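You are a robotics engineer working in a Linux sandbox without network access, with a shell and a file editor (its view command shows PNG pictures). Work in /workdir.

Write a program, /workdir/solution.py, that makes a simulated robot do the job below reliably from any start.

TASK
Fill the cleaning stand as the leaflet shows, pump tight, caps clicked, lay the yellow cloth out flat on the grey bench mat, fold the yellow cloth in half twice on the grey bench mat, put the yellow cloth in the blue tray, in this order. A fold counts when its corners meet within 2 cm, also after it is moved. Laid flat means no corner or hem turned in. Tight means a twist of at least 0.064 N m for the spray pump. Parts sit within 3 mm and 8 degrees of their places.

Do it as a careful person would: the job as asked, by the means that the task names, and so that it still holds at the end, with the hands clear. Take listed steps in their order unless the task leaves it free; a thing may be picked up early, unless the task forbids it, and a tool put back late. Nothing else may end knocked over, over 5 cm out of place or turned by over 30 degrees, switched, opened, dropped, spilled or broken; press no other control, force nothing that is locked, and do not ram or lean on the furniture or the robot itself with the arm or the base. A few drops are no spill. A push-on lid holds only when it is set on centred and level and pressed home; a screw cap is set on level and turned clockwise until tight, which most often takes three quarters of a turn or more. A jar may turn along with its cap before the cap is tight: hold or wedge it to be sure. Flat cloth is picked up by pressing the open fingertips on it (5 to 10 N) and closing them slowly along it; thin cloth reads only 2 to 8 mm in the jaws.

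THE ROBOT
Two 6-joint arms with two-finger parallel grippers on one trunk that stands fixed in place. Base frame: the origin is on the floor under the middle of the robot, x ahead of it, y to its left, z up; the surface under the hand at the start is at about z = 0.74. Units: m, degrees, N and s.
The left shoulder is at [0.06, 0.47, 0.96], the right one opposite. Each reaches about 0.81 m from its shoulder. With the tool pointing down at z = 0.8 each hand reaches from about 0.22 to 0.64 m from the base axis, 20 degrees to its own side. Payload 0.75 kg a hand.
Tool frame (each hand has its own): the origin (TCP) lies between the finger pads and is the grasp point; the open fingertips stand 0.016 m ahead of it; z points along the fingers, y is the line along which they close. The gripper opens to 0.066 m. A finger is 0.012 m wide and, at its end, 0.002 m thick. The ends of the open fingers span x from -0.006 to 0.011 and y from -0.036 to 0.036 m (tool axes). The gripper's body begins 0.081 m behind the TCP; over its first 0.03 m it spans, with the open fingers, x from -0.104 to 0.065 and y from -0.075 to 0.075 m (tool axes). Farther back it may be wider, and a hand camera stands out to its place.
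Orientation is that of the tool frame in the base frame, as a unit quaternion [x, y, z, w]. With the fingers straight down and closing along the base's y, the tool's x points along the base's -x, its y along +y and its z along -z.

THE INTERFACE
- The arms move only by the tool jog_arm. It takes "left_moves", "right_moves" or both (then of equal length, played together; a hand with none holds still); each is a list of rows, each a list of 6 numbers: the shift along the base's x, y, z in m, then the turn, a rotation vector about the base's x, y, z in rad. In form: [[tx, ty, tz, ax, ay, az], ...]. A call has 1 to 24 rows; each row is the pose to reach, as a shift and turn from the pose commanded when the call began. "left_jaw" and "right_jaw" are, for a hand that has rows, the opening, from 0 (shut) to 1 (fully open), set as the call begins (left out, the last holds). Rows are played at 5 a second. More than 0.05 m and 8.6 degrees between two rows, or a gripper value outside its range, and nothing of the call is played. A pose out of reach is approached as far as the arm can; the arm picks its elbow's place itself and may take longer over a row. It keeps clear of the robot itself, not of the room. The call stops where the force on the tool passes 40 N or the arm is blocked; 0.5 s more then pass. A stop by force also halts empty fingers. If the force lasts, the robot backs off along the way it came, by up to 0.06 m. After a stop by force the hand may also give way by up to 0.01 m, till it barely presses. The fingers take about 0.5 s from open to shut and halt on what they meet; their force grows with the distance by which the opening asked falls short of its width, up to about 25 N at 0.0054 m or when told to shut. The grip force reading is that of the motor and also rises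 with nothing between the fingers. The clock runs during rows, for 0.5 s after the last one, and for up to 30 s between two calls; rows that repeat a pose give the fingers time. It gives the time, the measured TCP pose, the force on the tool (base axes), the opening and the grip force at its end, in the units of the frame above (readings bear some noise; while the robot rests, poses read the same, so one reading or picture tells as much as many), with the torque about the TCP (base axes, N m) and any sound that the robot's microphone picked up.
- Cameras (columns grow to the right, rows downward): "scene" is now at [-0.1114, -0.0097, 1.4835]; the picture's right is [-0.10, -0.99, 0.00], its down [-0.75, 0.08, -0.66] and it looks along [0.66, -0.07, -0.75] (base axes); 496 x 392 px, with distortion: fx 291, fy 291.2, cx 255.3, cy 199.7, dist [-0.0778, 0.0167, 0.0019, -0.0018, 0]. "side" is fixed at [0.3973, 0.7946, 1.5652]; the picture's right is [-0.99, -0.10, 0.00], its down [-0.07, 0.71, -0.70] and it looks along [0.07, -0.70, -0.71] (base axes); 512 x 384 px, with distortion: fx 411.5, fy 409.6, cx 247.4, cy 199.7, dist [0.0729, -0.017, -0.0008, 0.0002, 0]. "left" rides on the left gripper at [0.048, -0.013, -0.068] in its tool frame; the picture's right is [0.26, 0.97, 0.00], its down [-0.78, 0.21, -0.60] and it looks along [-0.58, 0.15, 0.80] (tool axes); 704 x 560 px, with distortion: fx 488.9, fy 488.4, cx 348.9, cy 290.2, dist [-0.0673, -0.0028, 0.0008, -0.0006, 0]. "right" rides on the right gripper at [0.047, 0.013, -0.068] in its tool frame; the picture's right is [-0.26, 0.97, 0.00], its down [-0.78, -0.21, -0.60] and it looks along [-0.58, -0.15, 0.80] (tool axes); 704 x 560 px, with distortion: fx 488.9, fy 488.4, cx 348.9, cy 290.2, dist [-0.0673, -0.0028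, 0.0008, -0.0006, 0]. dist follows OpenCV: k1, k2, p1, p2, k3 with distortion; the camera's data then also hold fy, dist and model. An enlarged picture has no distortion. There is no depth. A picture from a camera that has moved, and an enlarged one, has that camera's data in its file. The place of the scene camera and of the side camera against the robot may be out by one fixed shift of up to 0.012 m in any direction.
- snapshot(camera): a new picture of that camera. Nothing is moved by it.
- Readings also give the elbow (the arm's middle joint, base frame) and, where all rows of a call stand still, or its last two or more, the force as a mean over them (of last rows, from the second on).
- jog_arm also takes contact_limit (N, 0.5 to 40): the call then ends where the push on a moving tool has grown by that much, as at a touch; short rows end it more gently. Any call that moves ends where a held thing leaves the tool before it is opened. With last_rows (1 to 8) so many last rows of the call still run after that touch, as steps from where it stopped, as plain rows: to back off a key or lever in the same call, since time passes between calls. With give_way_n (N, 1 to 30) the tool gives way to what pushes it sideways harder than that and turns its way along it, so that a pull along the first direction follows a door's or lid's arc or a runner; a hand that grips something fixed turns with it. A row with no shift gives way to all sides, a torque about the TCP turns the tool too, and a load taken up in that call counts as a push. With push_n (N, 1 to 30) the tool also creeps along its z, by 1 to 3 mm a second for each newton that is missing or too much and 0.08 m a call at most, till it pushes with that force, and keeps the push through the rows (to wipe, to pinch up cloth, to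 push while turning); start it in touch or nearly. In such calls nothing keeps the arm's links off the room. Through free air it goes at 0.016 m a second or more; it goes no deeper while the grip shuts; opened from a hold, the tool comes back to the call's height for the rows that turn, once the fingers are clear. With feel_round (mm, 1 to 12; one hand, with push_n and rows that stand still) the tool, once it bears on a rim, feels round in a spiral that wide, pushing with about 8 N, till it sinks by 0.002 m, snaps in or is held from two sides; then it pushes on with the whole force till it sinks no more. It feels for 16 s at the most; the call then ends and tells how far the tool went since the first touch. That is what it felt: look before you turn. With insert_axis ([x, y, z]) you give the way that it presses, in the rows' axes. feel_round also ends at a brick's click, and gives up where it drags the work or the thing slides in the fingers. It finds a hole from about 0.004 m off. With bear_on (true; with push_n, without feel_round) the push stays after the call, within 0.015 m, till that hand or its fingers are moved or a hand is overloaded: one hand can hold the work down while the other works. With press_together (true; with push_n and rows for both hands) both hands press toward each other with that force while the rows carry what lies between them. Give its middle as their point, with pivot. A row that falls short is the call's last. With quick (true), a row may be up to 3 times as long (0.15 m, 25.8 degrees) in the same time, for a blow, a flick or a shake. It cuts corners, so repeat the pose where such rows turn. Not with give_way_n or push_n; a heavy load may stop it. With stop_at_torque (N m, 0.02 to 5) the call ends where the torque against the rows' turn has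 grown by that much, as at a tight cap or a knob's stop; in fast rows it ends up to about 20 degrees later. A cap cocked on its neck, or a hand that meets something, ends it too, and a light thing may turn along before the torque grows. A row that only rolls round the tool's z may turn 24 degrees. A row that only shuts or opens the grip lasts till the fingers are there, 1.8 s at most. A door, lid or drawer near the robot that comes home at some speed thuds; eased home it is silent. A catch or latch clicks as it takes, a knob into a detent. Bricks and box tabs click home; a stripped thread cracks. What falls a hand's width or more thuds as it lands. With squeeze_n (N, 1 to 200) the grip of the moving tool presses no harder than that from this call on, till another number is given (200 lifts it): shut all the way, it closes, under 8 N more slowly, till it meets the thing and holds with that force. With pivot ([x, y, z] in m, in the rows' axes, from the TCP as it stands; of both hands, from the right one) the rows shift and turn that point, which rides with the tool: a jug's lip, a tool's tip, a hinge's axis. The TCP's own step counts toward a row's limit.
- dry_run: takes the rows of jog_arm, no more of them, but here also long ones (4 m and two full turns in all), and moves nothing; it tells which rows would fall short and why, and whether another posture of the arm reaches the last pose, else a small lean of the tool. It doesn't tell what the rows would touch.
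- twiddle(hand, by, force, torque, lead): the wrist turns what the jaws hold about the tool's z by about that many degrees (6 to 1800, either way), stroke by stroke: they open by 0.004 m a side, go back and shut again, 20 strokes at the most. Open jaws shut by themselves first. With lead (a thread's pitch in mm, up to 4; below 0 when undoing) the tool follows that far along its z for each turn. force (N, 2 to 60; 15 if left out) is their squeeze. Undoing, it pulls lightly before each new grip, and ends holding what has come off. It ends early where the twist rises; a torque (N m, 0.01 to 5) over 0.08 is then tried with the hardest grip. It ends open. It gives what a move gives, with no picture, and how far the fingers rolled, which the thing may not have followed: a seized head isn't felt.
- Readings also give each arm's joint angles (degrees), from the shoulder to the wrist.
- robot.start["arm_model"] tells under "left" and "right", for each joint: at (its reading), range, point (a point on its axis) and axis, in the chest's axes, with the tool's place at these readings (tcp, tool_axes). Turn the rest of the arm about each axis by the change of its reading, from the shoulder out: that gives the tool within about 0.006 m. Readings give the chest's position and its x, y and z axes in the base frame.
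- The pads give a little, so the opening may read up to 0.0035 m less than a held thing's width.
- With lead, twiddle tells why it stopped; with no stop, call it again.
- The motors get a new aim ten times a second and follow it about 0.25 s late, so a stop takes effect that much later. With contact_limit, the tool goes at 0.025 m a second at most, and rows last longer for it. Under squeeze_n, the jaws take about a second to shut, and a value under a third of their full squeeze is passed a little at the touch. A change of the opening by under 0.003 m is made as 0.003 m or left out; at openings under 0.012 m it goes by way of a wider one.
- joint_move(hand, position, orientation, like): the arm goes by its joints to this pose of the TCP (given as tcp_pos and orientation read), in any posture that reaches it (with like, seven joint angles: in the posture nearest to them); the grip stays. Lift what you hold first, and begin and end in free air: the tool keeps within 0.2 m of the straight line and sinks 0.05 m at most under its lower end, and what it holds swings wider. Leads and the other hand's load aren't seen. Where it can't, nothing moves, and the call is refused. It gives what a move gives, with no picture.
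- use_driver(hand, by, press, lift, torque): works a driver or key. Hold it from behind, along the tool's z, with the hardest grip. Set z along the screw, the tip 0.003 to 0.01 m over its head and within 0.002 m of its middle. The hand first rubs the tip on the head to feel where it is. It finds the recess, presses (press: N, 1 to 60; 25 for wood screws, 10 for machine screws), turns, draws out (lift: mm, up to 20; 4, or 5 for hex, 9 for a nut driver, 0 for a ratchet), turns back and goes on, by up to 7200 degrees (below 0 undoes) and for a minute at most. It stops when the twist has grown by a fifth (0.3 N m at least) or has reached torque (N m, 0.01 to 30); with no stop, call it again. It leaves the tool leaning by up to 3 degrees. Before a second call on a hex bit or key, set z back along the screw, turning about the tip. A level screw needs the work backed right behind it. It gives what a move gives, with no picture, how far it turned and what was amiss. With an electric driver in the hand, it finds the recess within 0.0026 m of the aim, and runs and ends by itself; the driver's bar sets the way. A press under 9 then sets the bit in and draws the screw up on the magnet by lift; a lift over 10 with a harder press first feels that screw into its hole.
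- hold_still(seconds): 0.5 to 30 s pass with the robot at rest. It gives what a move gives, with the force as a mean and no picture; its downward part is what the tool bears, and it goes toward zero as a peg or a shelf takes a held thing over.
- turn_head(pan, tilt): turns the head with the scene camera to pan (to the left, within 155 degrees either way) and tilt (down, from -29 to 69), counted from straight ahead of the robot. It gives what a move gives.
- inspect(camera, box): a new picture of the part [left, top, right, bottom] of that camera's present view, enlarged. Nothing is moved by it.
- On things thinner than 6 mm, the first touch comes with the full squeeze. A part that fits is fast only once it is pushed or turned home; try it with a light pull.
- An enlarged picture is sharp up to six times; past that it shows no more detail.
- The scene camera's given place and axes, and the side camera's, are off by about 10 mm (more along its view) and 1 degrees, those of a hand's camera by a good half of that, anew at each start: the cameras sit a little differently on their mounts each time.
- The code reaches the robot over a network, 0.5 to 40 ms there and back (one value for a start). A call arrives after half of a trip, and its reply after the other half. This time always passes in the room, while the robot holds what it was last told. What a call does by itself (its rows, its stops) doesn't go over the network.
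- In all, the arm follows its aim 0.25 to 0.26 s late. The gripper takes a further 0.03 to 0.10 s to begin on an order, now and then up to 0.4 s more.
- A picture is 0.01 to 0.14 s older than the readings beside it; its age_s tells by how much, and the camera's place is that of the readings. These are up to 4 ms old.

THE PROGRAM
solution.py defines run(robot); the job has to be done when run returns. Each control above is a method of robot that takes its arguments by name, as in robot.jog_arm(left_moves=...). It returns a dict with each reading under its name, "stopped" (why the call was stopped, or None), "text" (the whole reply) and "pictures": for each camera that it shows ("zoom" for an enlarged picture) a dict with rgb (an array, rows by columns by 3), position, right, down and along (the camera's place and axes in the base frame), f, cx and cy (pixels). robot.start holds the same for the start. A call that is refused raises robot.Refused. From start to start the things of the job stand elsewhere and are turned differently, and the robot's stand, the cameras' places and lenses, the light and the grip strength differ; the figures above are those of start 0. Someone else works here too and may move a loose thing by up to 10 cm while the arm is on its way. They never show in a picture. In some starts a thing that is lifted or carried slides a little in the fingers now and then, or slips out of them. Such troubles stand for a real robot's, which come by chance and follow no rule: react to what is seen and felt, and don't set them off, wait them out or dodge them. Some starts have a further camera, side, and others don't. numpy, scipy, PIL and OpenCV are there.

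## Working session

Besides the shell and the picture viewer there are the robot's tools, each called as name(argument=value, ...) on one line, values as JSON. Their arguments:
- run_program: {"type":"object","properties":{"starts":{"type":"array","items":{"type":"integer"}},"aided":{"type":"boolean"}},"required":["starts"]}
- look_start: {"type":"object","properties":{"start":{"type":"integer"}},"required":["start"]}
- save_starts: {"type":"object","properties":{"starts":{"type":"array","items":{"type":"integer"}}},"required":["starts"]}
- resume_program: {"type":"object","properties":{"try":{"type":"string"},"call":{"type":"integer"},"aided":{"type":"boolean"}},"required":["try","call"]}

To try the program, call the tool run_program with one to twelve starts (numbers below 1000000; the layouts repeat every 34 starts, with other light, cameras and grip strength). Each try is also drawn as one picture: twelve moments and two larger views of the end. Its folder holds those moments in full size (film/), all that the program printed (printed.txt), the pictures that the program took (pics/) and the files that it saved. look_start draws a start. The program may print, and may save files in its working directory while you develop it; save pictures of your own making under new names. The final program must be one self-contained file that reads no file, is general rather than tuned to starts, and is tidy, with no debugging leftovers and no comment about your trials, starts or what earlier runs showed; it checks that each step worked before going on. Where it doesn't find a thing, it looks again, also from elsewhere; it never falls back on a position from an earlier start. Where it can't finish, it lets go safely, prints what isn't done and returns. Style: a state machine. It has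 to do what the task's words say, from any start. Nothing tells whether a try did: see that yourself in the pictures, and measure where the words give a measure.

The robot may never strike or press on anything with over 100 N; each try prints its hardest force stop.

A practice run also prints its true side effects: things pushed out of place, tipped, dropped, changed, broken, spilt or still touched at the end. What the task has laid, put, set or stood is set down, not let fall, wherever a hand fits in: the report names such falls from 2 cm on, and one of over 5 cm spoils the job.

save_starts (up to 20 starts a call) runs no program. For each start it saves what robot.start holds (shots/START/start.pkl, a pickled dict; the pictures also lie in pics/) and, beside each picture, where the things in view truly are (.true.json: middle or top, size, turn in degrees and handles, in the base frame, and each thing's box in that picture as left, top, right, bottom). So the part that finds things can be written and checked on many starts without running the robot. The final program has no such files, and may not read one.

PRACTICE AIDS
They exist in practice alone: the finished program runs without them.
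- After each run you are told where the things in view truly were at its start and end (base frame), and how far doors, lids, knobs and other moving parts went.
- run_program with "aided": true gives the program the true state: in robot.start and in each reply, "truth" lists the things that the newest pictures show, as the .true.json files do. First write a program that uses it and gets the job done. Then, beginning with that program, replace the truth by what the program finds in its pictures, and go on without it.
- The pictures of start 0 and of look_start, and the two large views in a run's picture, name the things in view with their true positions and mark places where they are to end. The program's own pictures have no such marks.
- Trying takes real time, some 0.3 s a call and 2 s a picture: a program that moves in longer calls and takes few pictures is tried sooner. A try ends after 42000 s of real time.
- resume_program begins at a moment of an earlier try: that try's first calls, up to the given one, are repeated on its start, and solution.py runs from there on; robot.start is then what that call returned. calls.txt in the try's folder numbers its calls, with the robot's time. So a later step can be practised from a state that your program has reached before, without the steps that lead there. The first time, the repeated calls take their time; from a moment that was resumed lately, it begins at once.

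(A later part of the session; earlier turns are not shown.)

View /tmp/m.png

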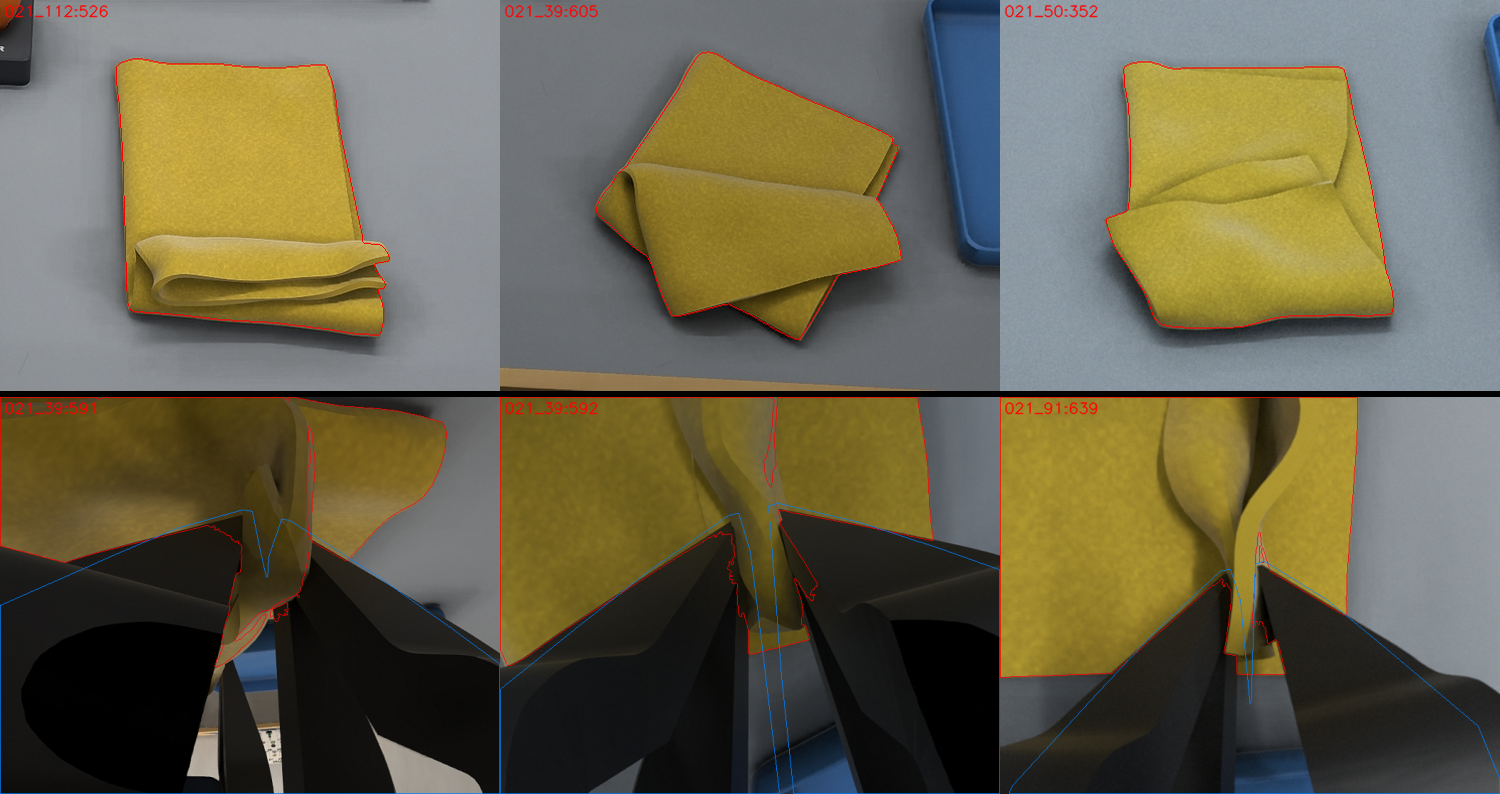

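```bash
cd /workdir/dev; cat > t_hem.py <<'E'
"""per-camera hem offsets at the far right corner of the strip vs truth"""
from t_f2 import *
for run in sys.argv[1:]:
  for r in trials(run):
    R=Run(r['dir']); c0=r['corners']['C']; seen=r['corners']['data']
    o=np.argsort(length((c0-seen[1])[:,:2])); O,I=sorted(o[:2],key=lambda i:c0[i,2]); B,T=sorted(o[2:],key=lambda i:c0[i,2])
    way=unit(at_height(c0[B]-c0[O],0)); al=np.cross(way,UP); F=np.array([way,al])
    def offs(n,corner,sg):
        v=masked(R,n)
        try: ol=Outline(v,2)
        except Trouble: return '%s -'%v.camera[0]
        h=[ol.hem_offset(corner,out,alo,0.02,0.05) for out,alo in ((way*sg,-al),(al,-way*sg))]
        return v.camera[0]+' '+' '.join('   -   ' if x is None else '%3.0f(%2.0f)'%(x[0]*1e3,x[1]*1e3) for x in h)
    P=c0[[O,I]]@F.T; corner=at_height(P[:,0].min()*way+P[:,1].max()*al,TABLE+0.008)
    print(r['dir'],'T-B',(c0[T]-c0[B])@F.T*1e3,'near:',offs(r['corners']['n'],corner,-1),offs(r['corners']['n']-3,corner,-1))
    for e in r['ends']:
        P=e['C'][[B,T]]@F.T; corner=at_height(P.max(0)@F,TABLE+0.008)
        print('   ',e['n'],' | '.join(offs(n,corner,1) for n in range(e['n']-2,e['n']+1) if R.L[n][0] in('snapshot','inspect')))
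E
python3 t_hem.py 021 017 2>&1 | cut -c1-150
```

```text
021_start112 T-B [ 3. -3.] near: r   1( 1)   4( 2) s  -1( 0)   5( 1)
    495 s   2( 4)   1( 0) | l    -       -    | r    -       -   
    499 s   2( 4)   1( 0) | l    -       -    | r    -      0(11)
    502 l  -3(43)    -    | r   2( 5)   0( 2)
    505 l    -       -    | r   0( 4)  -0( 4)
    508 l    -       -    | r   0( 4)   0( 4)
021_start39 T-B [ 3. -6.] near: r   4( 1)   3( 1) s   2( 0)   2( 3)
    582 s   2(19)    -    | l   3( 8)  -2( 3) | r    -       -   
    586 s   7(23)  12(40) | l   4( 7)  -3( 4) | r   5(12) -14( 0)
    589 l   8(25)    -    | r    -       -   
    592 l    -       -    | r   8(26)    -   
021_start50 T-B [-24.  -0.] near: r  -3( 4)   1( 6) s  -5( 0)   2( 5)
    325 s   4( 2)   1( 1) | l   3( 0)  -2( 0) | r    -       -   
    329 s   4( 3)    -    | l   3( 4)   1( 0) | r   4(25)    -   
    332 l   3(30)    -    | r   5(27)    -   
    335 l    -       -    | r   4(30)    -   
021_start66 T-B [ 4. -5.] near: r   2( 5)   1( 3) s   2( 2)   2( 0)
    580 s    -       -    | l   0(10)  -7( 3) | r    -      1(36)
    584 s  -1( 8)    -    | l  -1(12)  -7( 4) | r  -1( 9) -11( 1)
    587 l    -       -    | r  -1(34)    -   
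    590 l    -       -    | r    -       -   
    593 l    -       -    | r    -       -   
021_start87 T-B [ 4. -6.] near: r  -3(11)   0( 5) s  -2( 0)   2( 2)
    610 s    -     -1( 0) | l   4( 6)  -3( 0) | r    -       -   
    614 s  -2( 0)  -5( 0) | l  -5( 0)    -    | r   6( 0)  -3( 4)
    617 l  20(27)    -    | r    -       -   
    620 l    -       -    | r  -3(43)    -   
    623 l    -       -    | r  11(28)    -   
021_start91 T-B [ 1. -5.] near: r  -6( 2)   3(10) s  -7( 0)   2( 9)
    587 s  13( 7)   2( 0) | l  16( 8)  -4( 0) | r    -      1(13)
    591 s  12( 7)    -    | l    -       -    | r  13( 8)   1( 0)
    594 l  10(40)    -    | r  12(10)    -   
    597 l -16( 0)    -    | r    -       -   
    600 l -12( 0)    -    | r    -       -   
021_start91 T-B [1. 6.] near: r  -7( 1)   4(11) s  -7( 0)   3( 7)
    629 s  10( 2)   4( 0) | l    -       -    | r    -      3(19)
    633 s  10( 1)   3( 0) | l  11(40)    -    | r  10( 2)   3( 0)
    636 l    -       -    | r  11(12)    -   
    639 l    -       -    | r  11(26)    -   
017_start102 T-B [ 7. -8.] near: r  -6(11)  -2( 9) s  -5( 9)  -3( 5)
    362 s    -     -5( 9) | l   8(12)  -9( 0) | r    -       -   
    366 s   6(14)  -5( 0) | l   7(10)  -8( 0) | r   8( 7)  -4( 0)
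    370 s   7(15)  -5(42) | l    -       -    | r   9(14) -10( 0)
Traceback (most recent call last):
  File "/workdir/dev/t_hem.py", line 15, in <module>
    print(r['dir'],'T-B',(c0[T]-c0[B])@F.T*1e3,'near:',offs(r['corners']['n'],corner,-1),offs(r['corners']['n']-3,corner,-1))
                                                                                         ~~~~^^^^^^^^^^^^^^^^^^^^^^^^^^^^^^^
  File "/workdir/dev/t_hem.py", line 9, in offs
    v=masked(R,n)
  File "/workdir/dev/dv.py", line 25, in masked
    v=R.view(n); P=[]
  File "/workdir/dev/dv.py", line 17, in view
    e=s.L[n][1]; cam=e['args']['camera']; p=dict(list(e['pics'].values())[0]); p['rgb']=np.ascontiguousarray(cv2.imread(s.dir+'/img/%04d.png'%n)[...,:
                     ~~~~~~~~~^^^^^^^^^^
KeyError: 'camera'
```

```bash
cd /workdir/dev; sed -n 188,206p ../runs/021_start50/notes.txt | grep -v "< jog" | cut -c1-150; python3 - <<'E'
import re
s=open('t_f2v.py').read()
s=s.replace("for n in range(e['n']-2,e['n']+1):\n","for n in range(e['n']-2,e['n']+1):\n        if R.L[n][0] not in('snapshot','inspect') or len(ims)>=6: continue\n").replace("for p in e['C']:","cv2.drawContours(im,cv2.findContours(v.hidden.astype(np.uint8),cv2.RETR_EXTERNAL,cv2.CHAIN_APPROX_NONE)[0],-1,(255,128,0),1)\n        for p in e['C']:").replace("3,560","3,520")
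open('t_f2v.py','w').write(s)
E
python3 t_f2v.py 021 50 1 && echo ok
```

```text
[283 388s]   flaps {'left': (np.float64(36.461278904969355), np.float64(16.923431544901185), 4.8), 'right': (np.float64(36.40250168317032), np.float64
[285 397s]   swept [('left', array([ 0.91, -0.36, -2.01]), 0.0048), ('right', array([-0.3 , -0.98,  2.26]), 0.0036)]
[286 402s]   swept [('left', array([ 0.43, -0.15, -1.26]), 0.0048), ('right', array([-0.24,  0.94, -2.4 ]), 0.0036)]
[289 402s]   ends 3 [[ -4.72 -39.48]
 [-36.1  -42.53]]
[290 403s]   swept [('left', array([-1.65, -0.18, -2.63]), 0.0048), ('right', array([0.99, 0.2 , 6.85]), 0.0036)]
[293 403s]   ends 4 [[-0.12  0.16]
 [-0.12 -0.21]]
[294 407s]   swept [('left', array([ 0.28,  0.39, -1.62]), 0.0048), ('right', array([ 0.52, -0.91, -1.07]), 0.0036)]
[296 407s]   ends 2 [[-0.02 -1.42]
 [ 0.    0.18]]
[297 408s]   swept [('left', array([ 0.43,  0.88, -1.63]), 0.0048), ('right', array([ 1.5 , -1.47, -1.13]), 0.0036)]
[299 408s]   ends 3 [[-1.97 -3.38]
 [-1.93  0.7 ]]
[302 411s]   swept [('left', array([-0.14, -0.03, -2.26]), 0.0288), ('right', array([-0.32,  0.65, -0.63]), 0.0276)]
[304 414s]   swept [('left', array([-1.31, -0.77,  0.02]), 0.0507), ('right', array([1.26, 0.15, 0.33]), 0.0495)]
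[306 414s] STATE judge_cloth dust blower
[309 419s]   TRUE judge open 0.5 top 0.765 [ 314 -175  743  610 -173  744  586 -173  749  336 -175  749] d01 12 23 30 02 13 [296  25 250  23 272 274]
[309 419s]   SHAPE [143.77 292.22 142.27 299.7 ] [323.49 333.79] fill 1.026 area 0.482 [np.float64(0.8), np.float64(0.6), np.float64(1.0), np.float64(
ok
```

View /tmp/m.png

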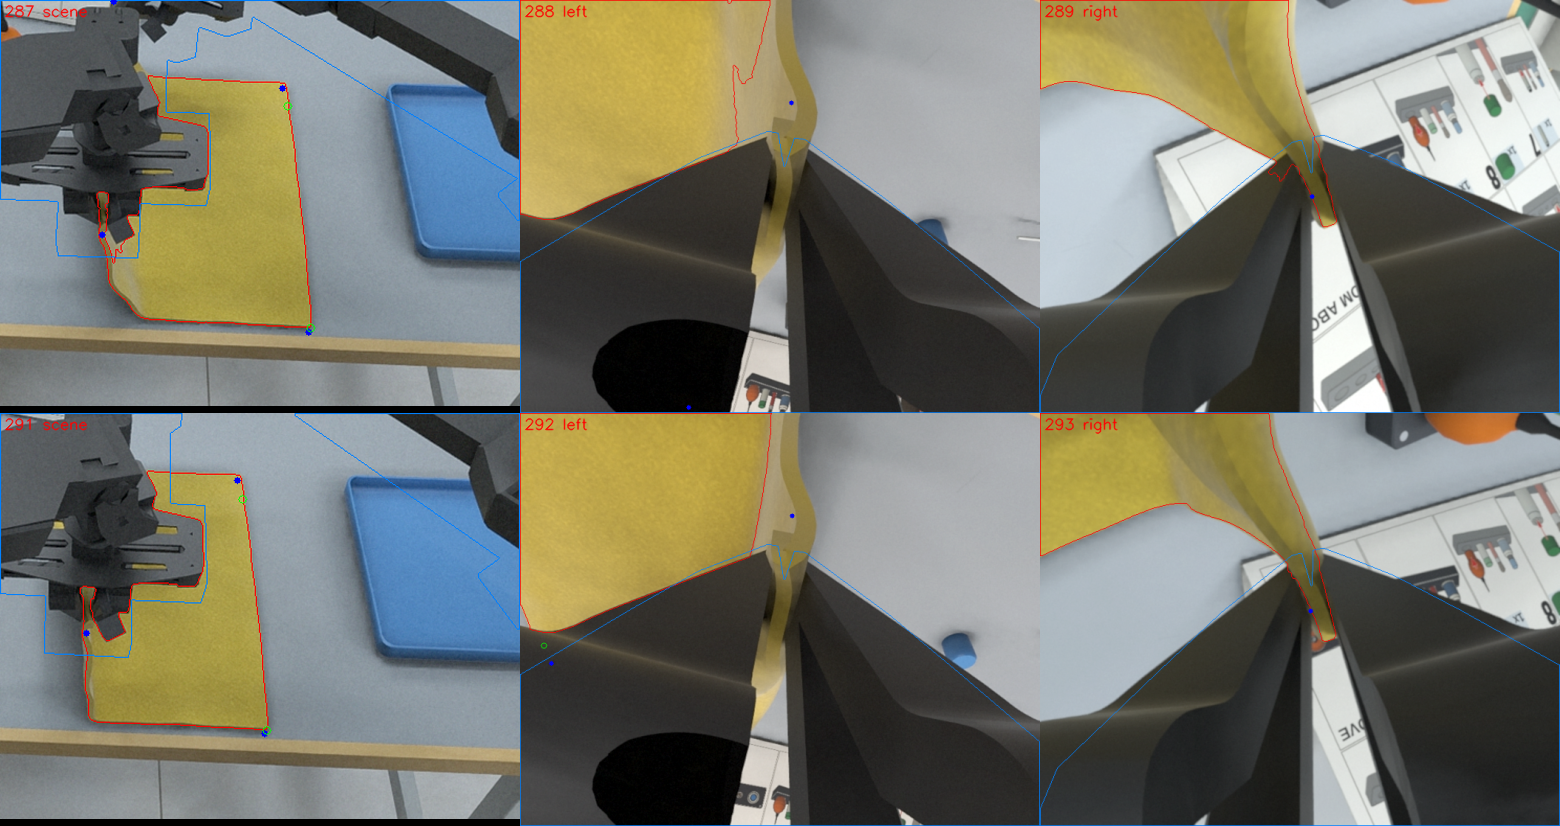

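```bash
cd /workdir; cat parts/p20_body.py parts/p31_fingers.py; grep -n "def hide_pieces" -A22 parts/*.py
```

```text
# ---------------------------------------------------------------- the gripper's bulk

FINGER_SECTIONS = np.array([[16.3, -2, 9, 2], [-10, -11.5, 13, 14.5], [-45, -24, 19, 26], [-77, -22, 18, 22]]) * MM
GRIPPER_BOXES = np.array([[[-28, 28], [-75, 75], [-108, -77]], [[-108, -28], [-22, 22], [-135, -98]],
                          [[28, 66], [-27, 27], [-92, -67]], [[-38, 38], [-38, 38], [-228, -108]]]) * MM
FINGERTIP = np.array([0.0035, 0.0, 0.016])


def finger_pieces(width):
    """Both fingers as lists of eight corners, in the tool's axes."""
    return [np.array([[x, side * (width / 2 + y), z] for z, *xs, thick in FINGER_SECTIONS[k:k + 2]
                      for x in xs for y in (0, thick)]) for k in range(3) for side in (-1, 1)]


def body_pieces():
    return [np.array(list(itertools.product(*box))) for box in GRIPPER_BOXES]


def skin(corners, spacing):
    """Points all over the surface of a piece with eight corners."""
    cube = corners.reshape(2, 2, 2, 3)
    shares = [np.linspace(0, 1, int(length(np.diff(cube, axis=k)).max() / spacing) + 2) for k in range(3)]
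    grid = np.stack(np.meshgrid(*shares, indexing="ij"), -1).reshape(-1, 3)
    grid = grid[((grid == 0) | (grid == 1)).any(1)]
    weights = np.stack([1 - grid, grid], -1)
    return np.einsum("ni,nj,nk,ijkc->nc", weights[:, 0], weights[:, 1], weights[:, 2], cube)


BODY_SKIN = np.concatenate([skin(piece, 0.02) for piece in body_pieces()])
FINGER_SKIN = np.concatenate([skin(piece, 0.007 + 0.002 * k) for k, piece in enumerate(finger_pieces(0.002))])


def finger_skin(width):
    return FINGER_SKIN + np.outer(np.sign(FINGER_SKIN[:, 1]), [0, width / 2 - 0.001, 0])


def link_piece(start, end, radius):
    first, second = across(unit(end - start))
    return np.array([p + radius * (a * first + b * second) for p in (start, end) for a in (-1, 1) for b in (-1, 1)])


FOREARM_SKIN = skin(link_piece(np.zeros(3), UP * FOREARM, 0.034), 0.05)


def arm_pieces(hand, q, width):
    """The fingers, the gripper's body, the forearm and the upper arm, in base axes."""
    elbow, wrist, tool, _ = chain(hand, q)
    return ([tool.world(piece) for piece in finger_pieces(width) + body_pieces()]
            + [link_piece(elbow, wrist, 0.036), link_piece(SHOULDER[hand], elbow, 0.05)])


def arm_skin(hand, pose, width):
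    """Points on the fingers, then on the gripper's body and the forearm, with the tool at this pose."""
    elbow, wrist, _, _ = chain(hand, inverse(hand, pose))
    return np.r_[pose.world(np.r_[finger_skin(width), BODY_SKIN]), Pose(wrist, frame_along(elbow - wrist)).world(FOREARM_SKIN)]


def hide_pieces(view, pieces):
    """Mark the pixels that these convex pieces cover."""
    cover = np.zeros(view.hidden.shape, np.uint8)
    for piece in pieces:
        local = view.pose.local(skin(piece, 0.03))
        local = local[unit(local)[:, 2] > 0.25]
        if len(local) > 2:
            cv2.fillConvexPoly(cover, cv2.convexHull(np.rint(view.project(view.pose.world(local))).astype(np.int32)), 1)
    view.hidden = cv2.dilate(cover, np.ones((5, 5), np.uint8)) > 0


def within_reach(hand, pose, bend=16 * DEG):
    """Whether the joints can take the tool there, with some room to their limits."""
    q = inverse(hand, pose)
    return (q[1] < 79 * DEG and bend < q[2] < 136 * DEG and abs(q[3]) < 150 * DEG
            and 10 * DEG < q[4] < 120 * DEG and abs(q[5]) < 166 * DEG)


def fingertip_drop(R, width):
    """How far the fingertips reach below the TCP."""
    return -(np.concatenate(finger_pieces(width)[:2]) @ R[2]).min()


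FINGER_EDGES = np.array([[[7.89, 37.42, 15], [13.02, 48.09, -10]],
                         [[9, 33.18, 16.35], [-1.5, 33.04, 16.12]],
                         [[-2.35, 33.33, 15], [-11.32, 35.82, -10]]]) * MM


class FingerOutline:
    """The straight edges of a hand's open fingers, from the part of its pictures that stays dark."""

    def __init__(self, views):
        view = views[0]
        bright = cv2.GaussianBlur(np.max([v.rgb.mean(2) for v in views], 0).astype(np.float32), (0, 0), 0.8)
        dark = bright < 0.55 * np.median(bright[:view.size[1] // 5])
        count, labels, stats, _ = cv2.connectedComponentsWithStats(dark.astype(np.uint8))
        largest = 1 + np.argsort(-stats[1:, cv2.CC_STAT_AREA])[:2]
        self.hidden = np.isin(labels, largest)
        self.rays = []
        for label in sorted(largest, key=lambda k: stats[k, cv2.CC_STAT_LEFT]):
            outline = max(cv2.findContours((labels == label).astype(np.uint8), cv2.RETR_EXTERNAL,
                                           cv2.CHAIN_APPROX_NONE)[0], key=len)[:, 0]
            if (rays := self.edges_of(view, bright, outline)) is not None:
                self.rays.append(rays)

    @staticmethod
    def edges_of(view, bright, outline):
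        """Two rays on each of the outer edge, the tip's edge and the inner edge of one finger."""
        inward = 1 if outline[:, 0].mean() < view.size[0] / 2 else -1
        corner = (outline @ [0.5 * inward, -1]).argmax()
        top, near = outline[corner], np.roll(outline, len(outline) // 2 - corner, 0)
        near = near[(length(near - top) < 170) & (near[:, 0] > 3) & (near[:, 0] < view.size[0] - 4)]
        near = near[np.abs(np.arange(len(near)) - length(near - top).argmin()) < 170].astype(float)
        if (near[-1, 0] - near[0, 0]) * inward < 0:
            near = near[::-1]
        first = length(near - top).argmin()
        chord = unit(near[-1] - near[first])
        second = first + np.abs((near[first:] - near[first]) @ [chord[1], -chord[0]]).argmax()
        rays = []
        for part in (near[:first - 7], near[first + 6:second - 4], near[second + 6:]):
            if len(part) < 12:
                return None
            along = unit(part[-1] - part[0])
            normal = np.array([along[1], -along[0]])
            steps = np.arange(-5, 5.1, 0.5)
            profile = sample(bright, part[:, None] + steps[:, None] * normal)
            share = (profile - profile[:, :1]) / (profile[:, -1:] - profile[:, :1] + 1e-3)
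            edge = view.undistort(part + normal * (5.25 - 0.5 * np.clip(share, 0, 1).sum(1))[:, None])
            vx, vy, x, y = cv2.fitLine((edge * 500).astype(np.float32), cv2.DIST_HUBER, 0.3, 0.01, 0.001)[:, 0]
            direction, middle = np.array([vx, vy]), np.array([x, y]) / 500
            rays.append([np.r_[middle + direction * (direction @ (end - middle)), 1] for end in edge[[0, -1]]])
        return np.array(rays)

    def misses(self, mount):
        """How far, in standard errors, the seen edges lie off the fingers' true edges."""
        misses = []
        for rays in self.rays:
            side = np.sign((mount.R @ rays[1, 0])[1] * 0.1 + mount.p[1])
            edges = mount.local(FINGER_EDGES * [1, side, 1])
            planes = unit(np.cross(edges[:, 0], edges[:, 1]))
            misses += list(np.einsum("eij,ej->ei", rays, planes).ravel() / 0.001)
        return np.array(misses)


parts/p20_body.py:58:def hide_pieces(view, pieces):
parts/p20_body.py-59-    """Mark the pixels that these convex pieces cover."""
parts/p20_body.py-60-    cover = np.zeros(view.hidden.shape, np.uint8)
parts/p20_body.py-61-    for piece in pieces:
parts/p20_body.py-62-        local = view.pose.local(skin(piece, 0.03))
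parts/p20_body.py-63-        local = local[unit(local)[:, 2] > 0.25]
parts/p20_body.py-64-        if len(local) > 2:
parts/p20_body.py-65-            cv2.fillConvexPoly(cover, cv2.convexHull(np.rint(view.project(view.pose.world(local))).astype(np.int32)), 1)
parts/p20_body.py-66-    view.hidden = cv2.dilate(cover, np.ones((5, 5), np.uint8)) > 0
parts/p20_body.py-67-
parts/p20_body.py-68-
parts/p20_body.py-69-def within_reach(hand, pose, bend=16 * DEG):
parts/p20_body.py-70-    """Whether the joints can take the tool there, with some room to their limits."""
parts/p20_body.py-71-    q = inverse(hand, pose)
parts/p20_body.py-72-    return (q[1] < 79 * DEG and bend < q[2] < 136 * DEG and abs(q[3]) < 150 * DEG
parts/p20_body.py-73-            and 10 * DEG < q[4] < 120 * DEG and abs(q[5]) < 166 * DEG)
parts/p20_body.py-74-
parts/p20_body.py-75-
parts/p20_body.py-76-def fingertip_drop(R, width):
parts/p20_body.py-77-    """How far the fingertips reach below the TCP."""
parts/p20_body.py-78-    return -(np.concatenate(finger_pieces(width)[:2]) @ R[2]).min()
parts/p20_body.py-79-
parts/p20_body.py-80-
```

```bash
cd /workdir/dev; cat > t_fing.py <<'E'
from dv import *
import dv
from scipy.optimize import minimize
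data=[]
for run,ns in (('021_start50',[288,289,292,293,311,312,328,329]),('021_start66',[567,568,579,580,583,584]),('021_start91',[574,575,586,587,591]),('021_start112',[480,481,494,495,499])):
    R=Run(run)
    for n in ns:
        if R.L[n][0]!='snapshot': continue
        v=R.view(n); h=v.camera
        if h=='scene': continue
        g=cv2.GaussianBlur(v.rgb.astype(np.float32),(0,0),1); mx,mn=g.max(2),g.min(2); 
        dark=(mx<0.62*np.median(mx[:150]))&(mx-mn<22)
        lab=cv2.connectedComponents(dark.astype(np.uint8))[1]; keep=np.isin(lab,[l for l in np.unique(lab[-30:,np.r_[0:200,500:704]]) if l])
        top=np.where(keep.any(0),keep.argmax(0),560); data.append((run,n,v,R.tool(n,h),R.w[n][h],top))
def model(S,v,tool,w):
    sol.FINGER_SECTIONS[:]=S; hide_pieces(v,[tool.world(p) for p in finger_pieces(w)]); m=v.hidden; return np.where(m.any(0),m.argmax(0),560)
S0=FINGER_SECTIONS.copy(); cols=np.arange(5,700,35)
for run,n,v,tool,w,top in data: print(run[9:],n,v.camera[0],'%4.1f'%(w*1e3),np.clip(model(S0,v,tool,w)-top,-99,99)[cols])
E
python3 t_fing.py 2>&1 | cut -c1-150
```

```text
50 288 l  4.8 [ 57  27  22  17  10   3  -3  -8  -8  -9 -99 -10  -8  -6  -4   1   5   9  14  18]
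50 289 r  3.6 [ 99  52  26  15  11   5  -2  -6  -7 -12 -49  -8  -6  20  -2   4   9  15  20  31]
50 292 l  4.8 [ 61  28  22  17  10   3  -3  -7  -9  -9 -99  -2  -8  -6  -4   1   5   8  14  18]
50 293 r  3.6 [ 99  52  26  15  10   5  -1  -6  -6  -9 -50  -8  -8  -6   6  33  48  15  20  29]
50 311 l 65.7 [-2 -2 -5 -5 -7 76 99  0  0 99 99 99 99 99 99 -9 -9 -7 -4 -3]
50 312 r 66.0 [ 99  99  99  99  99  99  99  99   0   0   0   0   0   0   0   0 -99 -99 -99 -99]
50 328 l  2.7 [ 75  45  27  21  14   9   0  -7   5  12 -58   9  46  75  99   1   5  10  14  19]
50 329 r  4.8 [ 93  48  24  17  12   6  99  99  68 -11 -36 -10  -9  -7  -4   2   7  14  20  26]
66 567 l 65.8 [-1 -2 -3 -4 -6 -7 99  0  0 99 99 99 99 99 99 -8 -8 -6 -4 -2]
66 568 r 65.8 [99 99 99 99 99 99 99  0  0 99 99 99 99 99 -8 -7 -6 -4 -3 -2]
66 579 l  4.8 [99 77 47 22 16 10 99 99 99 99 99 99 -7  9 38 71  6 12 15 29]
66 580 r  3.6 [ 15  12   7   3  -1  -6  -6  80   7 -10  -9  -7  -4   5  13  21  30  55  87  99]
66 583 l  4.8 [99 76 47 22 16 11 13 -3 -6 -6 12 41 -8 -7 -5  0  5 11 14 25]
66 584 r  3.6 [ 15  13   8   3   0  27  99  -6 -10 -10  -9  -8  -4   5  13  21  28  54  86  99]
91 574 l 65.8 [ -3  -3  -5  -6  -7  99  99  99  99  99  99  99  99  99 -11 -10  -8  -7  -4  -3]
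91 575 r 65.8 [99 99 99 99 99 99 99  0  0 99 99 99 99 99 99 -7 -6 -5 -3 -1]
91 586 l  7.7 [99 89 19  8  3 -1 -6 99 99 99 99 99 50 76 99 99 99 99 99 23]
91 587 r  8.4 [ 99  99  99  99  99  99  99  -5  99 -13 -99  -9  -8  -8   0  20  19  25  55  85]
91 591 r  8.4 [ 68  39  19  15   8  37  99  99  85 -15  70  -8  -9  -8   0  11  18  25  38  62]
112 480 l 65.8 [  5   1  -2  -3  -5  -5  -6   0   0   0  99  99  99  99  99 -11 -10  -8  -6  -5]
112 481 r 66.0 [ 99  99  99  99  99  99  99   0   0   0   0   0   0   0   0 -10  -9  -7  -5  -5]
112 494 l  8.4 [ 99  99  99  99  99  59  12   3  -7  -6  -7 -99 -99  -6  14  37  62  88   8  13]
112 495 r  8.6 [ 99  99  99  99  99  99  99  64  33 -99 -99 -10  -9  -8  -3   7  11  17  21  35]
112 499 r  8.6 [ 99  99  99  99  99  99  99  99  30 -99 -97 -10  -8  -7  -3   6  11  17  21  35]
```

```bash
cd /workdir/dev; cat >> t_fing.py <<'E'
good=[d for d in data if (d[0][9:],d[1]) in (('50',288),('50',289),('50',311),('66',583),('66',584),('91',574),('112',480))]
for S in ([[16.3,-2,9,2],[-10,-11.5,13,14.5],[-45,-24,21,33],[-77,-22,18,33]],[[16.3,-2,9,2],[-10,-11.5,13,15.5],[-45,-24,22,32],[-77,-22,24,32]],[[16.3,-2,9,2],[-10,-11.5,13,16],[-45,-24,21,36],[-77,-22,21,30]]):
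    print(S)
    for run,n,v,tool,w,top in good: print(run[9:],n,v.camera[0],'%4.1f'%(w*1e3),np.clip(model(np.array(S)*MM,v,tool,w)-top,-99,99)[cols])
E
python3 t_fing.py 2>&1 | tail -24| cut -c1-150
```

```text
[[16.3, -2, 9, 2], [-10, -11.5, 13, 14.5], [-45, -24, 21, 33], [-77, -22, 18, 33]]
50 288 l  4.8 [-16 -36 -30 -23 -19 -15 -11  -8  -8  -9 -99 -10  -8  -6  -4  -6  -9 -13 -16 -19]
50 289 r  3.6 [ 17  -2 -19 -21 -15 -12  -9  -6  -7 -12 -49  -8  -6  20  -6 -10 -15 -19 -24 -23]
50 311 l 65.7 [-2 -2 -5 -5 -7 76 99  0  0 99 99 99 99 99 99 -9 -9 -7 -4 -3]
66 583 l  4.8 [  1   4 -12 -26 -20 -14  -1  -6  -6  -6  12  41  -8  -7  -6  -9 -12 -15 -20 -17]
66 584 r  3.6 [-20 -14 -11  -9  -6  27  99  -6 -10 -10  -9  -8  -9 -14 -19 -26 -32 -19   0   3]
91 574 l 65.8 [ -3  -3  -5  -6  -7  99  99  99  99  99  99  99  99  99 -11 -10  -8  -7  -4  -4]
112 480 l 65.8 [ -5  -4  -2  -3  -5  -5  -6   0   0   0  99  99  99  99  99 -11 -10  -8  -6  -5]
[[16.3, -2, 9, 2], [-10, -11.5, 13, 15.5], [-45, -24, 22, 32], [-77, -22, 24, 32]]
50 288 l  4.8 [-22 -41 -35 -28 -23 -19 -15 -13 -11  -9 -99 -10  -9  -8  -7  -9 -13 -18 -22 -26]
50 289 r  3.6 [ 10  -9 -24 -26 -20 -16 -13  -9 -10 -13 -49  -8  -7  17 -10 -14 -19 -23 -28 -27]
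50 311 l 65.7 [-4 -5 -6 -6 -7 76 99  0  0 99 99 99 99 99 99 -9 -9 -7 -6 -6]
66 583 l  4.8 [ -3   0 -16 -30 -24 -18  -5 -10  -9  -6  12  41  -9  -9  -8 -12 -16 -19 -25 -23]
66 584 r  3.6 [-26 -19 -15 -12  -8  25  99  -6 -10 -10 -11 -12 -14 -19 -24 -31 -37 -24  -5  -2]
91 574 l 65.8 [ -5  -5  -6  -7  -7  99  99  99  99  99  99  99  99  99 -11 -10  -9  -8  -5  -4]
112 480 l 65.8 [ -8  -6  -5  -5  -5  -6  -6   0   0   0  99  99  99  99  99 -11 -10  -9  -7  -7]
[[16.3, -2, 9, 2], [-10, -11.5, 13, 16], [-45, -24, 21, 36], [-77, -22, 21, 30]]
50 288 l  4.8 [-34 -51 -43 -35 -28 -23 -17 -14 -12 -10 -99 -10 -10  -9  -9 -11 -15 -19 -23 -28]
50 289 r  3.6 [  5 -13 -28 -29 -22 -18 -15 -11 -10 -13 -49  -8  -8  15 -12 -18 -23 -28 -36 -36]
50 311 l 65.7 [ -5  -5  -7  -6  -7  76  99   0   0  99  99  99  99  99  99  -9 -10  -8  -6  -6]
66 583 l  4.8 [-16 -11 -27 -39 -32 -24  -9 -13 -10  -7  12  41 -10 -10 -10 -14 -18 -22 -28 -27]
66 584 r  3.6 [-28 -21 -16 -13  -9  24  99  -7 -10 -10 -11 -14 -16 -23 -30 -39 -47 -36 -19 -18]
91 574 l 65.8 [ -5  -5  -6  -7  -7  99  99  99  99  99  99  99  99  99 -11 -10  -9  -8  -6  -6]
112 480 l 65.8 [-10  -8  -7  -7  -7  -6  -6   0   0   0  99  99  99  99  99 -11 -10  -9  -8  -7]
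```

```bash
cd /workdir/dev; python3 tn.py 021_50 50 100 | cut -c1-190 | head -60; cat t_plan.py | cut -c1-200; cat ../parts/p70_plan.py
```

```text
[51 72s] hover spray pump 0.8755980861244019 [-2.97 0.67 -0.91]
[52 73s] at [-3.38 -5.93 -3.69]
[52 73s] Trouble in fetch: the fingers did not get round the spray pump.
[52 73s] STATE recover spray pump
[59 82s] STATE choose spray pump
[59 82s] STATE fetch spray pump
[61 86s] hover spray pump 0.8846153846153846 [-0.08 -0.71 -0.24]
[62 88s] at [-1.96 -7.78 -3.68]
[62 88s] Trouble in fetch: the fingers did not get round the spray pump.
[62 88s] STATE recover spray pump
[69 97s] STATE choose spray pump
[69 97s] STATE fetch spray pump
[69 97s] STATE search spray pump
[89 115s] on seat spray pump 0.4370860927152318 0.5
[89 115s] STATE choose spray pump
[89 115s] STATE fetch spray pump
[91 124s] hover spray pump 0.883495145631068 [-0.45 -1.88 -1.09]
[92 126s] at [-2.2 -7.49 -3.83]
[92 126s] Trouble in fetch: the fingers did not get round the spray pump.
[92 126s] STATE recover spray pump
[99 134s] STATE choose spray pump
[99 134s] STATE fetch spray pump
"""plan the whole stand phase on all layouts, from the true places"""
from dv import *
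from tab import truth
import time,sys
np.set_printoptions(precision=0,suppress=True,linewidth=200)
def layout(s):
    T=truth(s); b=Bench(None)
    tr=np.array(T['blue tray']['centre']) if 'blue tray' in T else np.array(T['grey bench mat']['top'])-[0.15,0.31,0]; tr[2]=TABLE
    b.things['stand']=Thing(FIXTURES['stand'][0],Pose(tr+[0.097,0.577,0],rot_z(-np.pi/2))); b.things['tray']=Thing(FIXTURES['tray'][0],Pose(tr,np.eye(3)))
    L=T.get('leaflet',dict(centre=tr+[0.28,0.5,0],yaw=-90)); yaw=(L['yaw']+90)*DEG; R=rot_z(yaw)@rot_y(-70*DEG)
    b.things['leaflet']=Thing(LEAFLET,Pose(at_height(L['centre'],0.8725)-0.048*heading(yaw),R))
    B=T['drilled block']; b.things['block']=Thing(FIXTURES['block'][0],Pose(at_height(B['centre'],TABLE),rot_z(B['yaw']*DEG)))
    b.things['post']=Thing(POST,Pose(at_height(2*np.array(B['centre'])-T['dust brush']['centre'],TABLE),np.eye(3)))
    for n,P in PARTS.items():
        t=T[n]
        if n=='spray pump':
            p=Pose([0,0,TABLE],rot_z(t['yaw']*DEG))*P.rests[0].pose; p=p.shifted((t['centre']-p.world(UP*0.044))*[1,1,0])
        else: p=Pose(at_height(t['centre'],t['foot_top_z'][0]),np.eye(3))
        b.things[n]=Thing(P.shape,p)
    d=CELLS-tr; b.mat=(d[...,0]>-0.187)&(d[...,1]>-0.13)&(d[...,1]<0.755)
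    m=np.zeros(b.mat.shape,np.uint8); C=np.array(T['yellow cloth']['corners']+T['yellow cloth']['own_corners'])
    cv2.fillConvexPoly(m,cv2.convexHull(np.rint((C[:,:2]-CELLS[0,0,:2])/CELL)[:,::-1].astype(np.int32)),1)
    b.heap=np.minimum(0.006*m+ndimage.distance_transform_edt(m)*CELL,0.055); return b,tr
if __name__=='__main__':
  for s in (map(int,sys.argv[1:]) if len(sys.argv)>1 else range(34)):
    b,tr=layout(s); F=Fitter(b); out='%2d %.2f '%(s,tr[1]); t0=time.time(); cur=dict(PARKED)
    for name in MOUNTS:
        out+='| '
        for k in range(3):
            try: t,d=F.plan(name)
            except Trouble as e: out+='FAIL '; d=True; break
            out+='%s%d/%d:%d '%(t.hand[0].upper(),round(angle_between(t.pick.tool.R[:,2],-UP)/DEG),round(angle_between(t.place.tool.R[:,2],-UP)/DEG),t.cost)
            try:
                F.planner.route(t.hand,cur[t.hand],t.pick.tool*HOVER,t.grip.opening(t.pick.gap))
                F.planner.route(t.hand,t.pick.tool.shifted(UP*0.03),t.place.tool.shifted(UP*(0.025+entry_of(name)*d)),t.grip.width,t.grip)
            except Trouble as e: out+='NOROUTE '
            cur=dict(PARKED); cur[t.hand]=t.place.tool*HOVER
            b.things[name].pose=t.place.tool*t.grip.held
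            if d: break
        b.things[name].pose=seat_of(name,b.things[MOUNTS[name][0]])
    print(out,'%.0fs'%(time.time()-t0),flush=True)
# ---------------------------------------------------------------- planning grips and routes

HOVER = Pose([0.018, 0, -0.06], np.eye(3))
PICKING_GAPS, LEAVING_GAPS = (0.02, 0.008), (0.009,)
LEAST_ROOM, GOOD_ROOM = 0.0005, 0.012


def posture_cost(hand, pose):
    """How awkward the arm's posture is, counted like degrees of lean."""
    q = inverse(hand, pose) / DEG
    return abs(q[5]) / 20 + abs(q[3]) / 8 + max(0, 36 - q[2]) * 0.7 + max(0, q[4] - 105)


def pulled_in(hand, pose):
    """The pose, brought toward the shoulder if the arm falls short of it."""
    inward = unit((SHOULDER[hand] - pose.p) * [1, 1, 0])
    for shift in np.arange(0, 0.15, 0.005):
        if inverse(hand, pose.shifted(inward * shift))[2] > 20 * DEG:
            break
    return pose.shifted(inward * shift)


class Stance:
    """A tool pose round a part, with the gap that the open fingers leave, and what it costs."""

    def __init__(self, cost, tool=None, gap=0.0):
        self.cost, self.tool, self.gap = cost, tool, gap


class Transfer:
    """A way to take a part from one pose to another."""

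    def __init__(self, cost, hand, grip, pick, place):
        self.cost, self.hand, self.grip, self.pick, self.place = cost + pick.cost + place.cost, hand, grip, pick, place


def grips_between(name, start, end, mounting):
    """The grips, with their costs, that may serve to take a part from one pose to the other."""
    part, upright = PARTS[name], [abs(pose.R[2, 2]) > 0.7 for pose in (start, end)]
    if all(upright):
        leans = [(abs(lean) * (1 if lean >= 0 else 1.5), lean) for lean in range(-40, 41, 5)]
    elif any(upright):
        leans = [(abs(size - 46) + 12 * (lean > 0), lean) for size in range(38, 71, 8) for lean in (-size, size)]
    else:
        leans = [(abs(size - 90), lean) for size in (66, 90, 110) for lean in (-size, size)]
    grips = []
    for k, (height, ahead) in enumerate(part.grips[:1 if mounting else None]):
        if not all(upright):
            ahead = max(ahead, 0.018 - part.shape.radius_at(height))
        grips += [(cost + 40 * k, Grip(name, lean * DEG, height, ahead)) for cost, lean in leans]
    return sorted(grips, key=lambda pair: pair[0])


class Planner:
    """Finds grips and routes that the arms can reach and that keep clear of the things."""

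    def __init__(self, bench):
        self.bench = bench

    def stance(self, hand, grip, pose, gaps, rise, worst=np.inf, base=None):
        """The best stance round the axis of a part at that pose, which has to go up or down by rise there."""
        if abs(pose.R[2, 2]) > 0.7:
            rolls = [(0, roll) for roll in np.arange(0, 360, 12) * DEG]
        else:
            upward = bearing(pose.R.T @ UP * np.sign(-grip.held.R[2, 0]))
            rolls = [(abs(off) * 0.7, upward + off * DEG) for off in (-30, -15, 0, 15, 30)]
        tools = [(cost, pose * Pose(np.zeros(3), rot_z(roll)) * grip.held.inverse()) for cost, roll in rolls]
        tools = [(cost + posture_cost(hand, tool), tool) for cost, tool in tools if tool.R[2, 2] < -0.3 and all(
            within_reach(hand, near) for near in (tool, tool.shifted(UP * rise), tool * HOVER))]
        best, ignore = Stance(worst), [grip.name, base]
        for (cost, tool), gap in itertools.product(sorted(tools, key=lambda pair: pair[0]), gaps):
            cost += (gaps[0] - gap) / MM
            if cost < best.cost:
                room = GOOD_ROOM
                for near in (tool, tool.toward(tool * HOVER, 0.4), tool * HOVER, tool.shifted(UP * rise)):
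                    room = room if room < LEAST_ROOM else min(room, self.bench.arm_room(hand, near, grip.opening(gap), ignore))
                cost += 30 * (1 - room / GOOD_ROOM) + 40 * (room < 0.003)
                if room >= LEAST_ROOM and cost < best.cost:
                    best = Stance(cost, tool, gap)
        return best

    def transfer(self, name, start, end, rise, worst=np.inf):
        """The best single transfer of a part between two poses, or None; it has a rise where it is mounted."""
        best, base = None, MOUNTS[name][0] if rise and MOUNTS[name][0] in PARTS else None
        for (cost, grip), hand in itertools.product(grips_between(name, start, end, rise > 0), HANDS):
            limit = (best.cost if best else worst) - cost
            if limit > 0:
                place = self.stance(hand, grip, end, LEAVING_GAPS, rise + 0.025, limit, base)
                pick = place.tool and self.stance(hand, grip, start, PICKING_GAPS, 0.03, limit - place.cost)
                if pick and pick.tool:
                    best = Transfer(cost, hand, grip, pick, place)
        return best

    def free_places(self, name):
        """Poses in which a part may rest on a roomy spot that both hands reach, the nearest to the stand first."""
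        bench, rest = self.bench, PARTS[name].rests[0 if name != "dust brush" else 1]
        cells = CELLS[::8, ::8][ndimage.binary_erosion(bench.mat & (bench.heap == 0), iterations=10)[::8, ::8]]
        cells = cells[(bench.room(cells + UP * 0.02, [name]) > 0.055) & (cells[:, 0] > 0.27)]
        far = np.max([length((cells - SHOULDER[hand])[:, :2]) for hand in HANDS], 0)
        spots = cells[np.argsort(far + 0.3 * length(cells - bench.things["stand"].pose.p))]
        return [Pose(spot, rot_z(yaw)) * rest.pose for spot in spots[:40:4] for yaw in rest.yaws[::4]]

    def relay(self, name, start, end, rise):
        """The first of two transfers by way of a free spot on the mat, or None."""
        best = None
        for count, between in enumerate(self.free_places(name)):
            second = self.transfer(name, between, end, rise, best.cost if best else np.inf)
            first = second and self.transfer(name, start, between, 0, best.cost - second.cost if best else np.inf)
            if first:
                first.cost += second.cost
                best = first
            if best and best.cost < 70 + count and count >= 8:
                break
        return best

    def route(self, hand, start, goal, width, load=None, step=0.04):
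        """Poses that go up as far as is needed, across, and down to the goal; load is the grip on a part."""
        cargo = load.held.world(load.part.skin) if load else np.zeros((0, 3))
        ignore, lowest = [load.name] if load else [], np.r_[cargo, finger_skin(width)]

        def room(pose):
            own = self.bench.arm_room(hand, pose, width, ignore)
            return min(own, self.bench.room(pose.world(cargo), ignore).min(), pose.world(cargo)[:, 2].min() - TABLE) if load else own

        at_ends = [min(room(pose), 0.016) - 0.003 for pose in (start, goal)]
        for level in np.arange(0.02, 0.3, 0.02):
            tops = [pulled_in(hand, pose.shifted(UP * max(0, TABLE + level - pose.world(lowest)[:, 2].min())))
                    for pose in (start, goal)]
            if any(room(pose) < least for end, top, least in zip((start, goal), tops, at_ends)
                   for pose in straight(hand, end, top, 0.015)):
                continue
            for way in (straight, by_joints):
                probes = way(hand, *tops, 0.015)
                if all(within_reach(hand, pose, 10 * DEG) for pose in probes) and all(
                        room(pose) > min(0.016, *(least + 0.4 * length(pose.p - end.p) for end, least in zip((start, goal), at_ends)))
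                        for pose in probes):
                    legs = [straight(hand, start, tops[0], 0.03), way(hand, *tops, step), straight(hand, tops[1], goal, 0.03)]
                    return [leg for leg, (a, b) in zip(legs, ((start, tops[0]), tops, (tops[1], goal)))
                            if leg is legs[1] or length(a.p - b.p) > 0.002]
        raise Trouble(f"the {hand} hand finds no clear route")
```

```bash
cd /workdir/dev; python3 - <<'E' 2>&1 | cut -c1-220
from dv import *
np.set_printoptions(precision=1,suppress=True,linewidth=200)
R=Run('021_start50')
for n in (49,50,52,53,60,62,92):
    name,e=R.L[n]; t=R.tool(n,'left')
    print(n,name,t.p*1e3,'z',t.R[:,2]*10,'y',t.R[:,1]*10,'q',R.q[n]['left']/DEG,'F',e.get('left_contact_force'),R.w[n]['left'],e.get('stopped'))
T=R.T[52]
for k in T:
    if 'centre' in T[k]: print(k,T[k]['centre'],T[k].get('yaw'),T[k].get('size'))
print(R.L[52][1].keys()); print(np.array(R.L[52][1]['args']['left_moves'])*1e3)
print(R.L[52][1].get('text','')[:600])
E
python3 t_view.py 021_50:51 021_50:61 && echo ok
```

```text
49 inspect [ 219.8  560.7 1050.2] z [  0.   0. -10.] y [-0. 10.  0.] q [ 30.2 -22.2 111.4  -1.5  91.9  31.2] F None 0.0546 None
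50 jog_arm [445.8 337.9 795.6] z [-1.3 -6.7 -7.3] y [ 9.6  1.  -2.6] q [  1.1  46.2  94.7 -51.4  62.1 114.3] F [-11.8, -0.5, 4.1] 0.0426 None
52 jog_arm [444.5 291.7 767.4] z [-1.5 -6.6 -7.4] y [ 9.6  0.8 -2.6] q [ -5.7  50.7  92.9 -54.7  57.4 113.6] F [-11.7, 10.7, 16.5] 0.0417 None
53 jog_arm [441.9 291.2 769. ] z [-1.6 -6.6 -7.3] y [ 9.6  0.7 -2.7] q [ -5.6  50.6  92.9 -54.6  58.3 113.5] F [-5.6, 2.3, 5.5] 0.0522 None
60 jog_arm [446.3 337.6 796.4] z [-1.6 -6.6 -7.4] y [ 9.6  0.6 -2.6] q [  0.7  46.6  93.2 -49.4  63.4 113.8] F [-13.4, 0.3, 3.4] 0.0426 None
62 jog_arm [443.1 292.8 767.3] z [-1.5 -6.6 -7.4] y [ 9.6  0.7 -2.6] q [ -5.5  50.7  93.1 -54.7  57.6 113.9] F [-14.7, 13.9, 18.1] 0.0411 None
92 jog_arm [442.9 292.8 767.3] z [-1.5 -6.6 -7.4] y [ 9.6  0.7 -2.6] q [ -5.4  50.7  93.1 -54.9  57.8 114.1] F [-13.8, 13.8, 18.1] 0.0411 None
spray bottle [0.599, 0.257, 0.786] -26.0 [0.034, 0.034, 0.082]
swab tube [0.44, 0.035, 0.778] 96.0 [0.024, 0.024, 0.076]
dust blower [0.542, 0.306, 0.799] 155.0 [0.045, 0.045, 0.118]
dust brush [0.357, 0.306, 0.799] -89.0 [0.017, 0.016, 0.11]
spray pump [0.436, 0.264, 0.753] 95.0 [0.022, 0.022, 0.088]
blue cap [0.467, 0.165, 0.751] 140.0 [0.022, 0.022, 0.022]
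green cap [0.487, 0.1, 0.748] -77.0 [0.026, 0.026, 0.016]
yellow cloth [0.496, -0.118, 0.758] None None
drilled block [0.357, 0.276, 0.772] -89.0 [0.11, 0.048, 0.064]
blue tray [0.495, -0.382, 0.751] -90.0 [0.21, 0.21, 0.022]
phone frame [0.395, 0.545, 0.756] -90.0 [0.148, 0.068, 0.009]
thumb nut [0.435, 0.707, 0.751] -90.0 [0.026, 0.026, 0.015]
press bar [0.363, 0.795, 0.756] -90.0 [0.22, 0.036, 0.008]
glass back [0.5, 0.545, 0.753] -90.0 [0.146, 0.066, 0.002]
large parts board [0.513, 0.545, 0.746] -90.0 [0.19, 0.333, 0.012]
leaflet [0.813, 0.177, 0.873] -102.0 [0.42, 0.193, 0.265]
ribbon cable [0.657, 0.545, 0.751] -90.0 [0.095, 0.012, 0.003]
phone battery [0.595, 0.595, 0.754] -90.0 [0.073, 0.056, 0.004]
dict_keys(['stopped', 'text', 't', 'left_tcp_pos', 'left_orientation', 'left_contact_force', 'left_wrist_torque', 'left_grip_width', 'left_grasp_force', 'left_joint angles', 'left_elbow', 'right_tcp_pos', 'right_orientat
[[  0.7 -19.3 -13.7  12.3  -3.9  -9.9]
 [ -0.6 -35.  -23.2  18.3  -1.1 -22.8]
 [ -1.9 -38.5 -26.1  22.6   5.5 -24.1]
 [ -1.5 -45.5 -29.8  20.5   2.4 -23.3]
 [ -2.8 -52.1 -34.2  20.7   3.6 -24.1]]
t: 73.2
left_tcp_pos: [0.445, 0.2936, 0.768]
left_orientation: [0.594, 0.713, -0.328, 0.176]
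left_contact_force: [-11.7, 10.7, 16.5]
left_wrist_torque: [0.08, 0.23, -0.17]
left_grip_width: 0.0417
left_grasp_force: 0.0
left_joint angles: [5.7, 39.4, 0.0, 104.1, 54.7, 57.4, -113.6]
left_elbow: [0.2951, 0.447, 1.1542]
right_tcp_pos: [0.2406, -0.5219, 1.0517]
right_orientation: [-0.001, 1.0, -0.001, -0.004]
right_contact_force: [-0.4, 0.2, -0.7]
right_wrist_torque: [0.01, 0.0, 0.02]
right_grip_width: 0.066
right_grasp_force: 0.1
right_joint angles: [-15.8, -32.5, 0.0, 121.3, -0.2, 91.6, -15.9]
rig
ok
```

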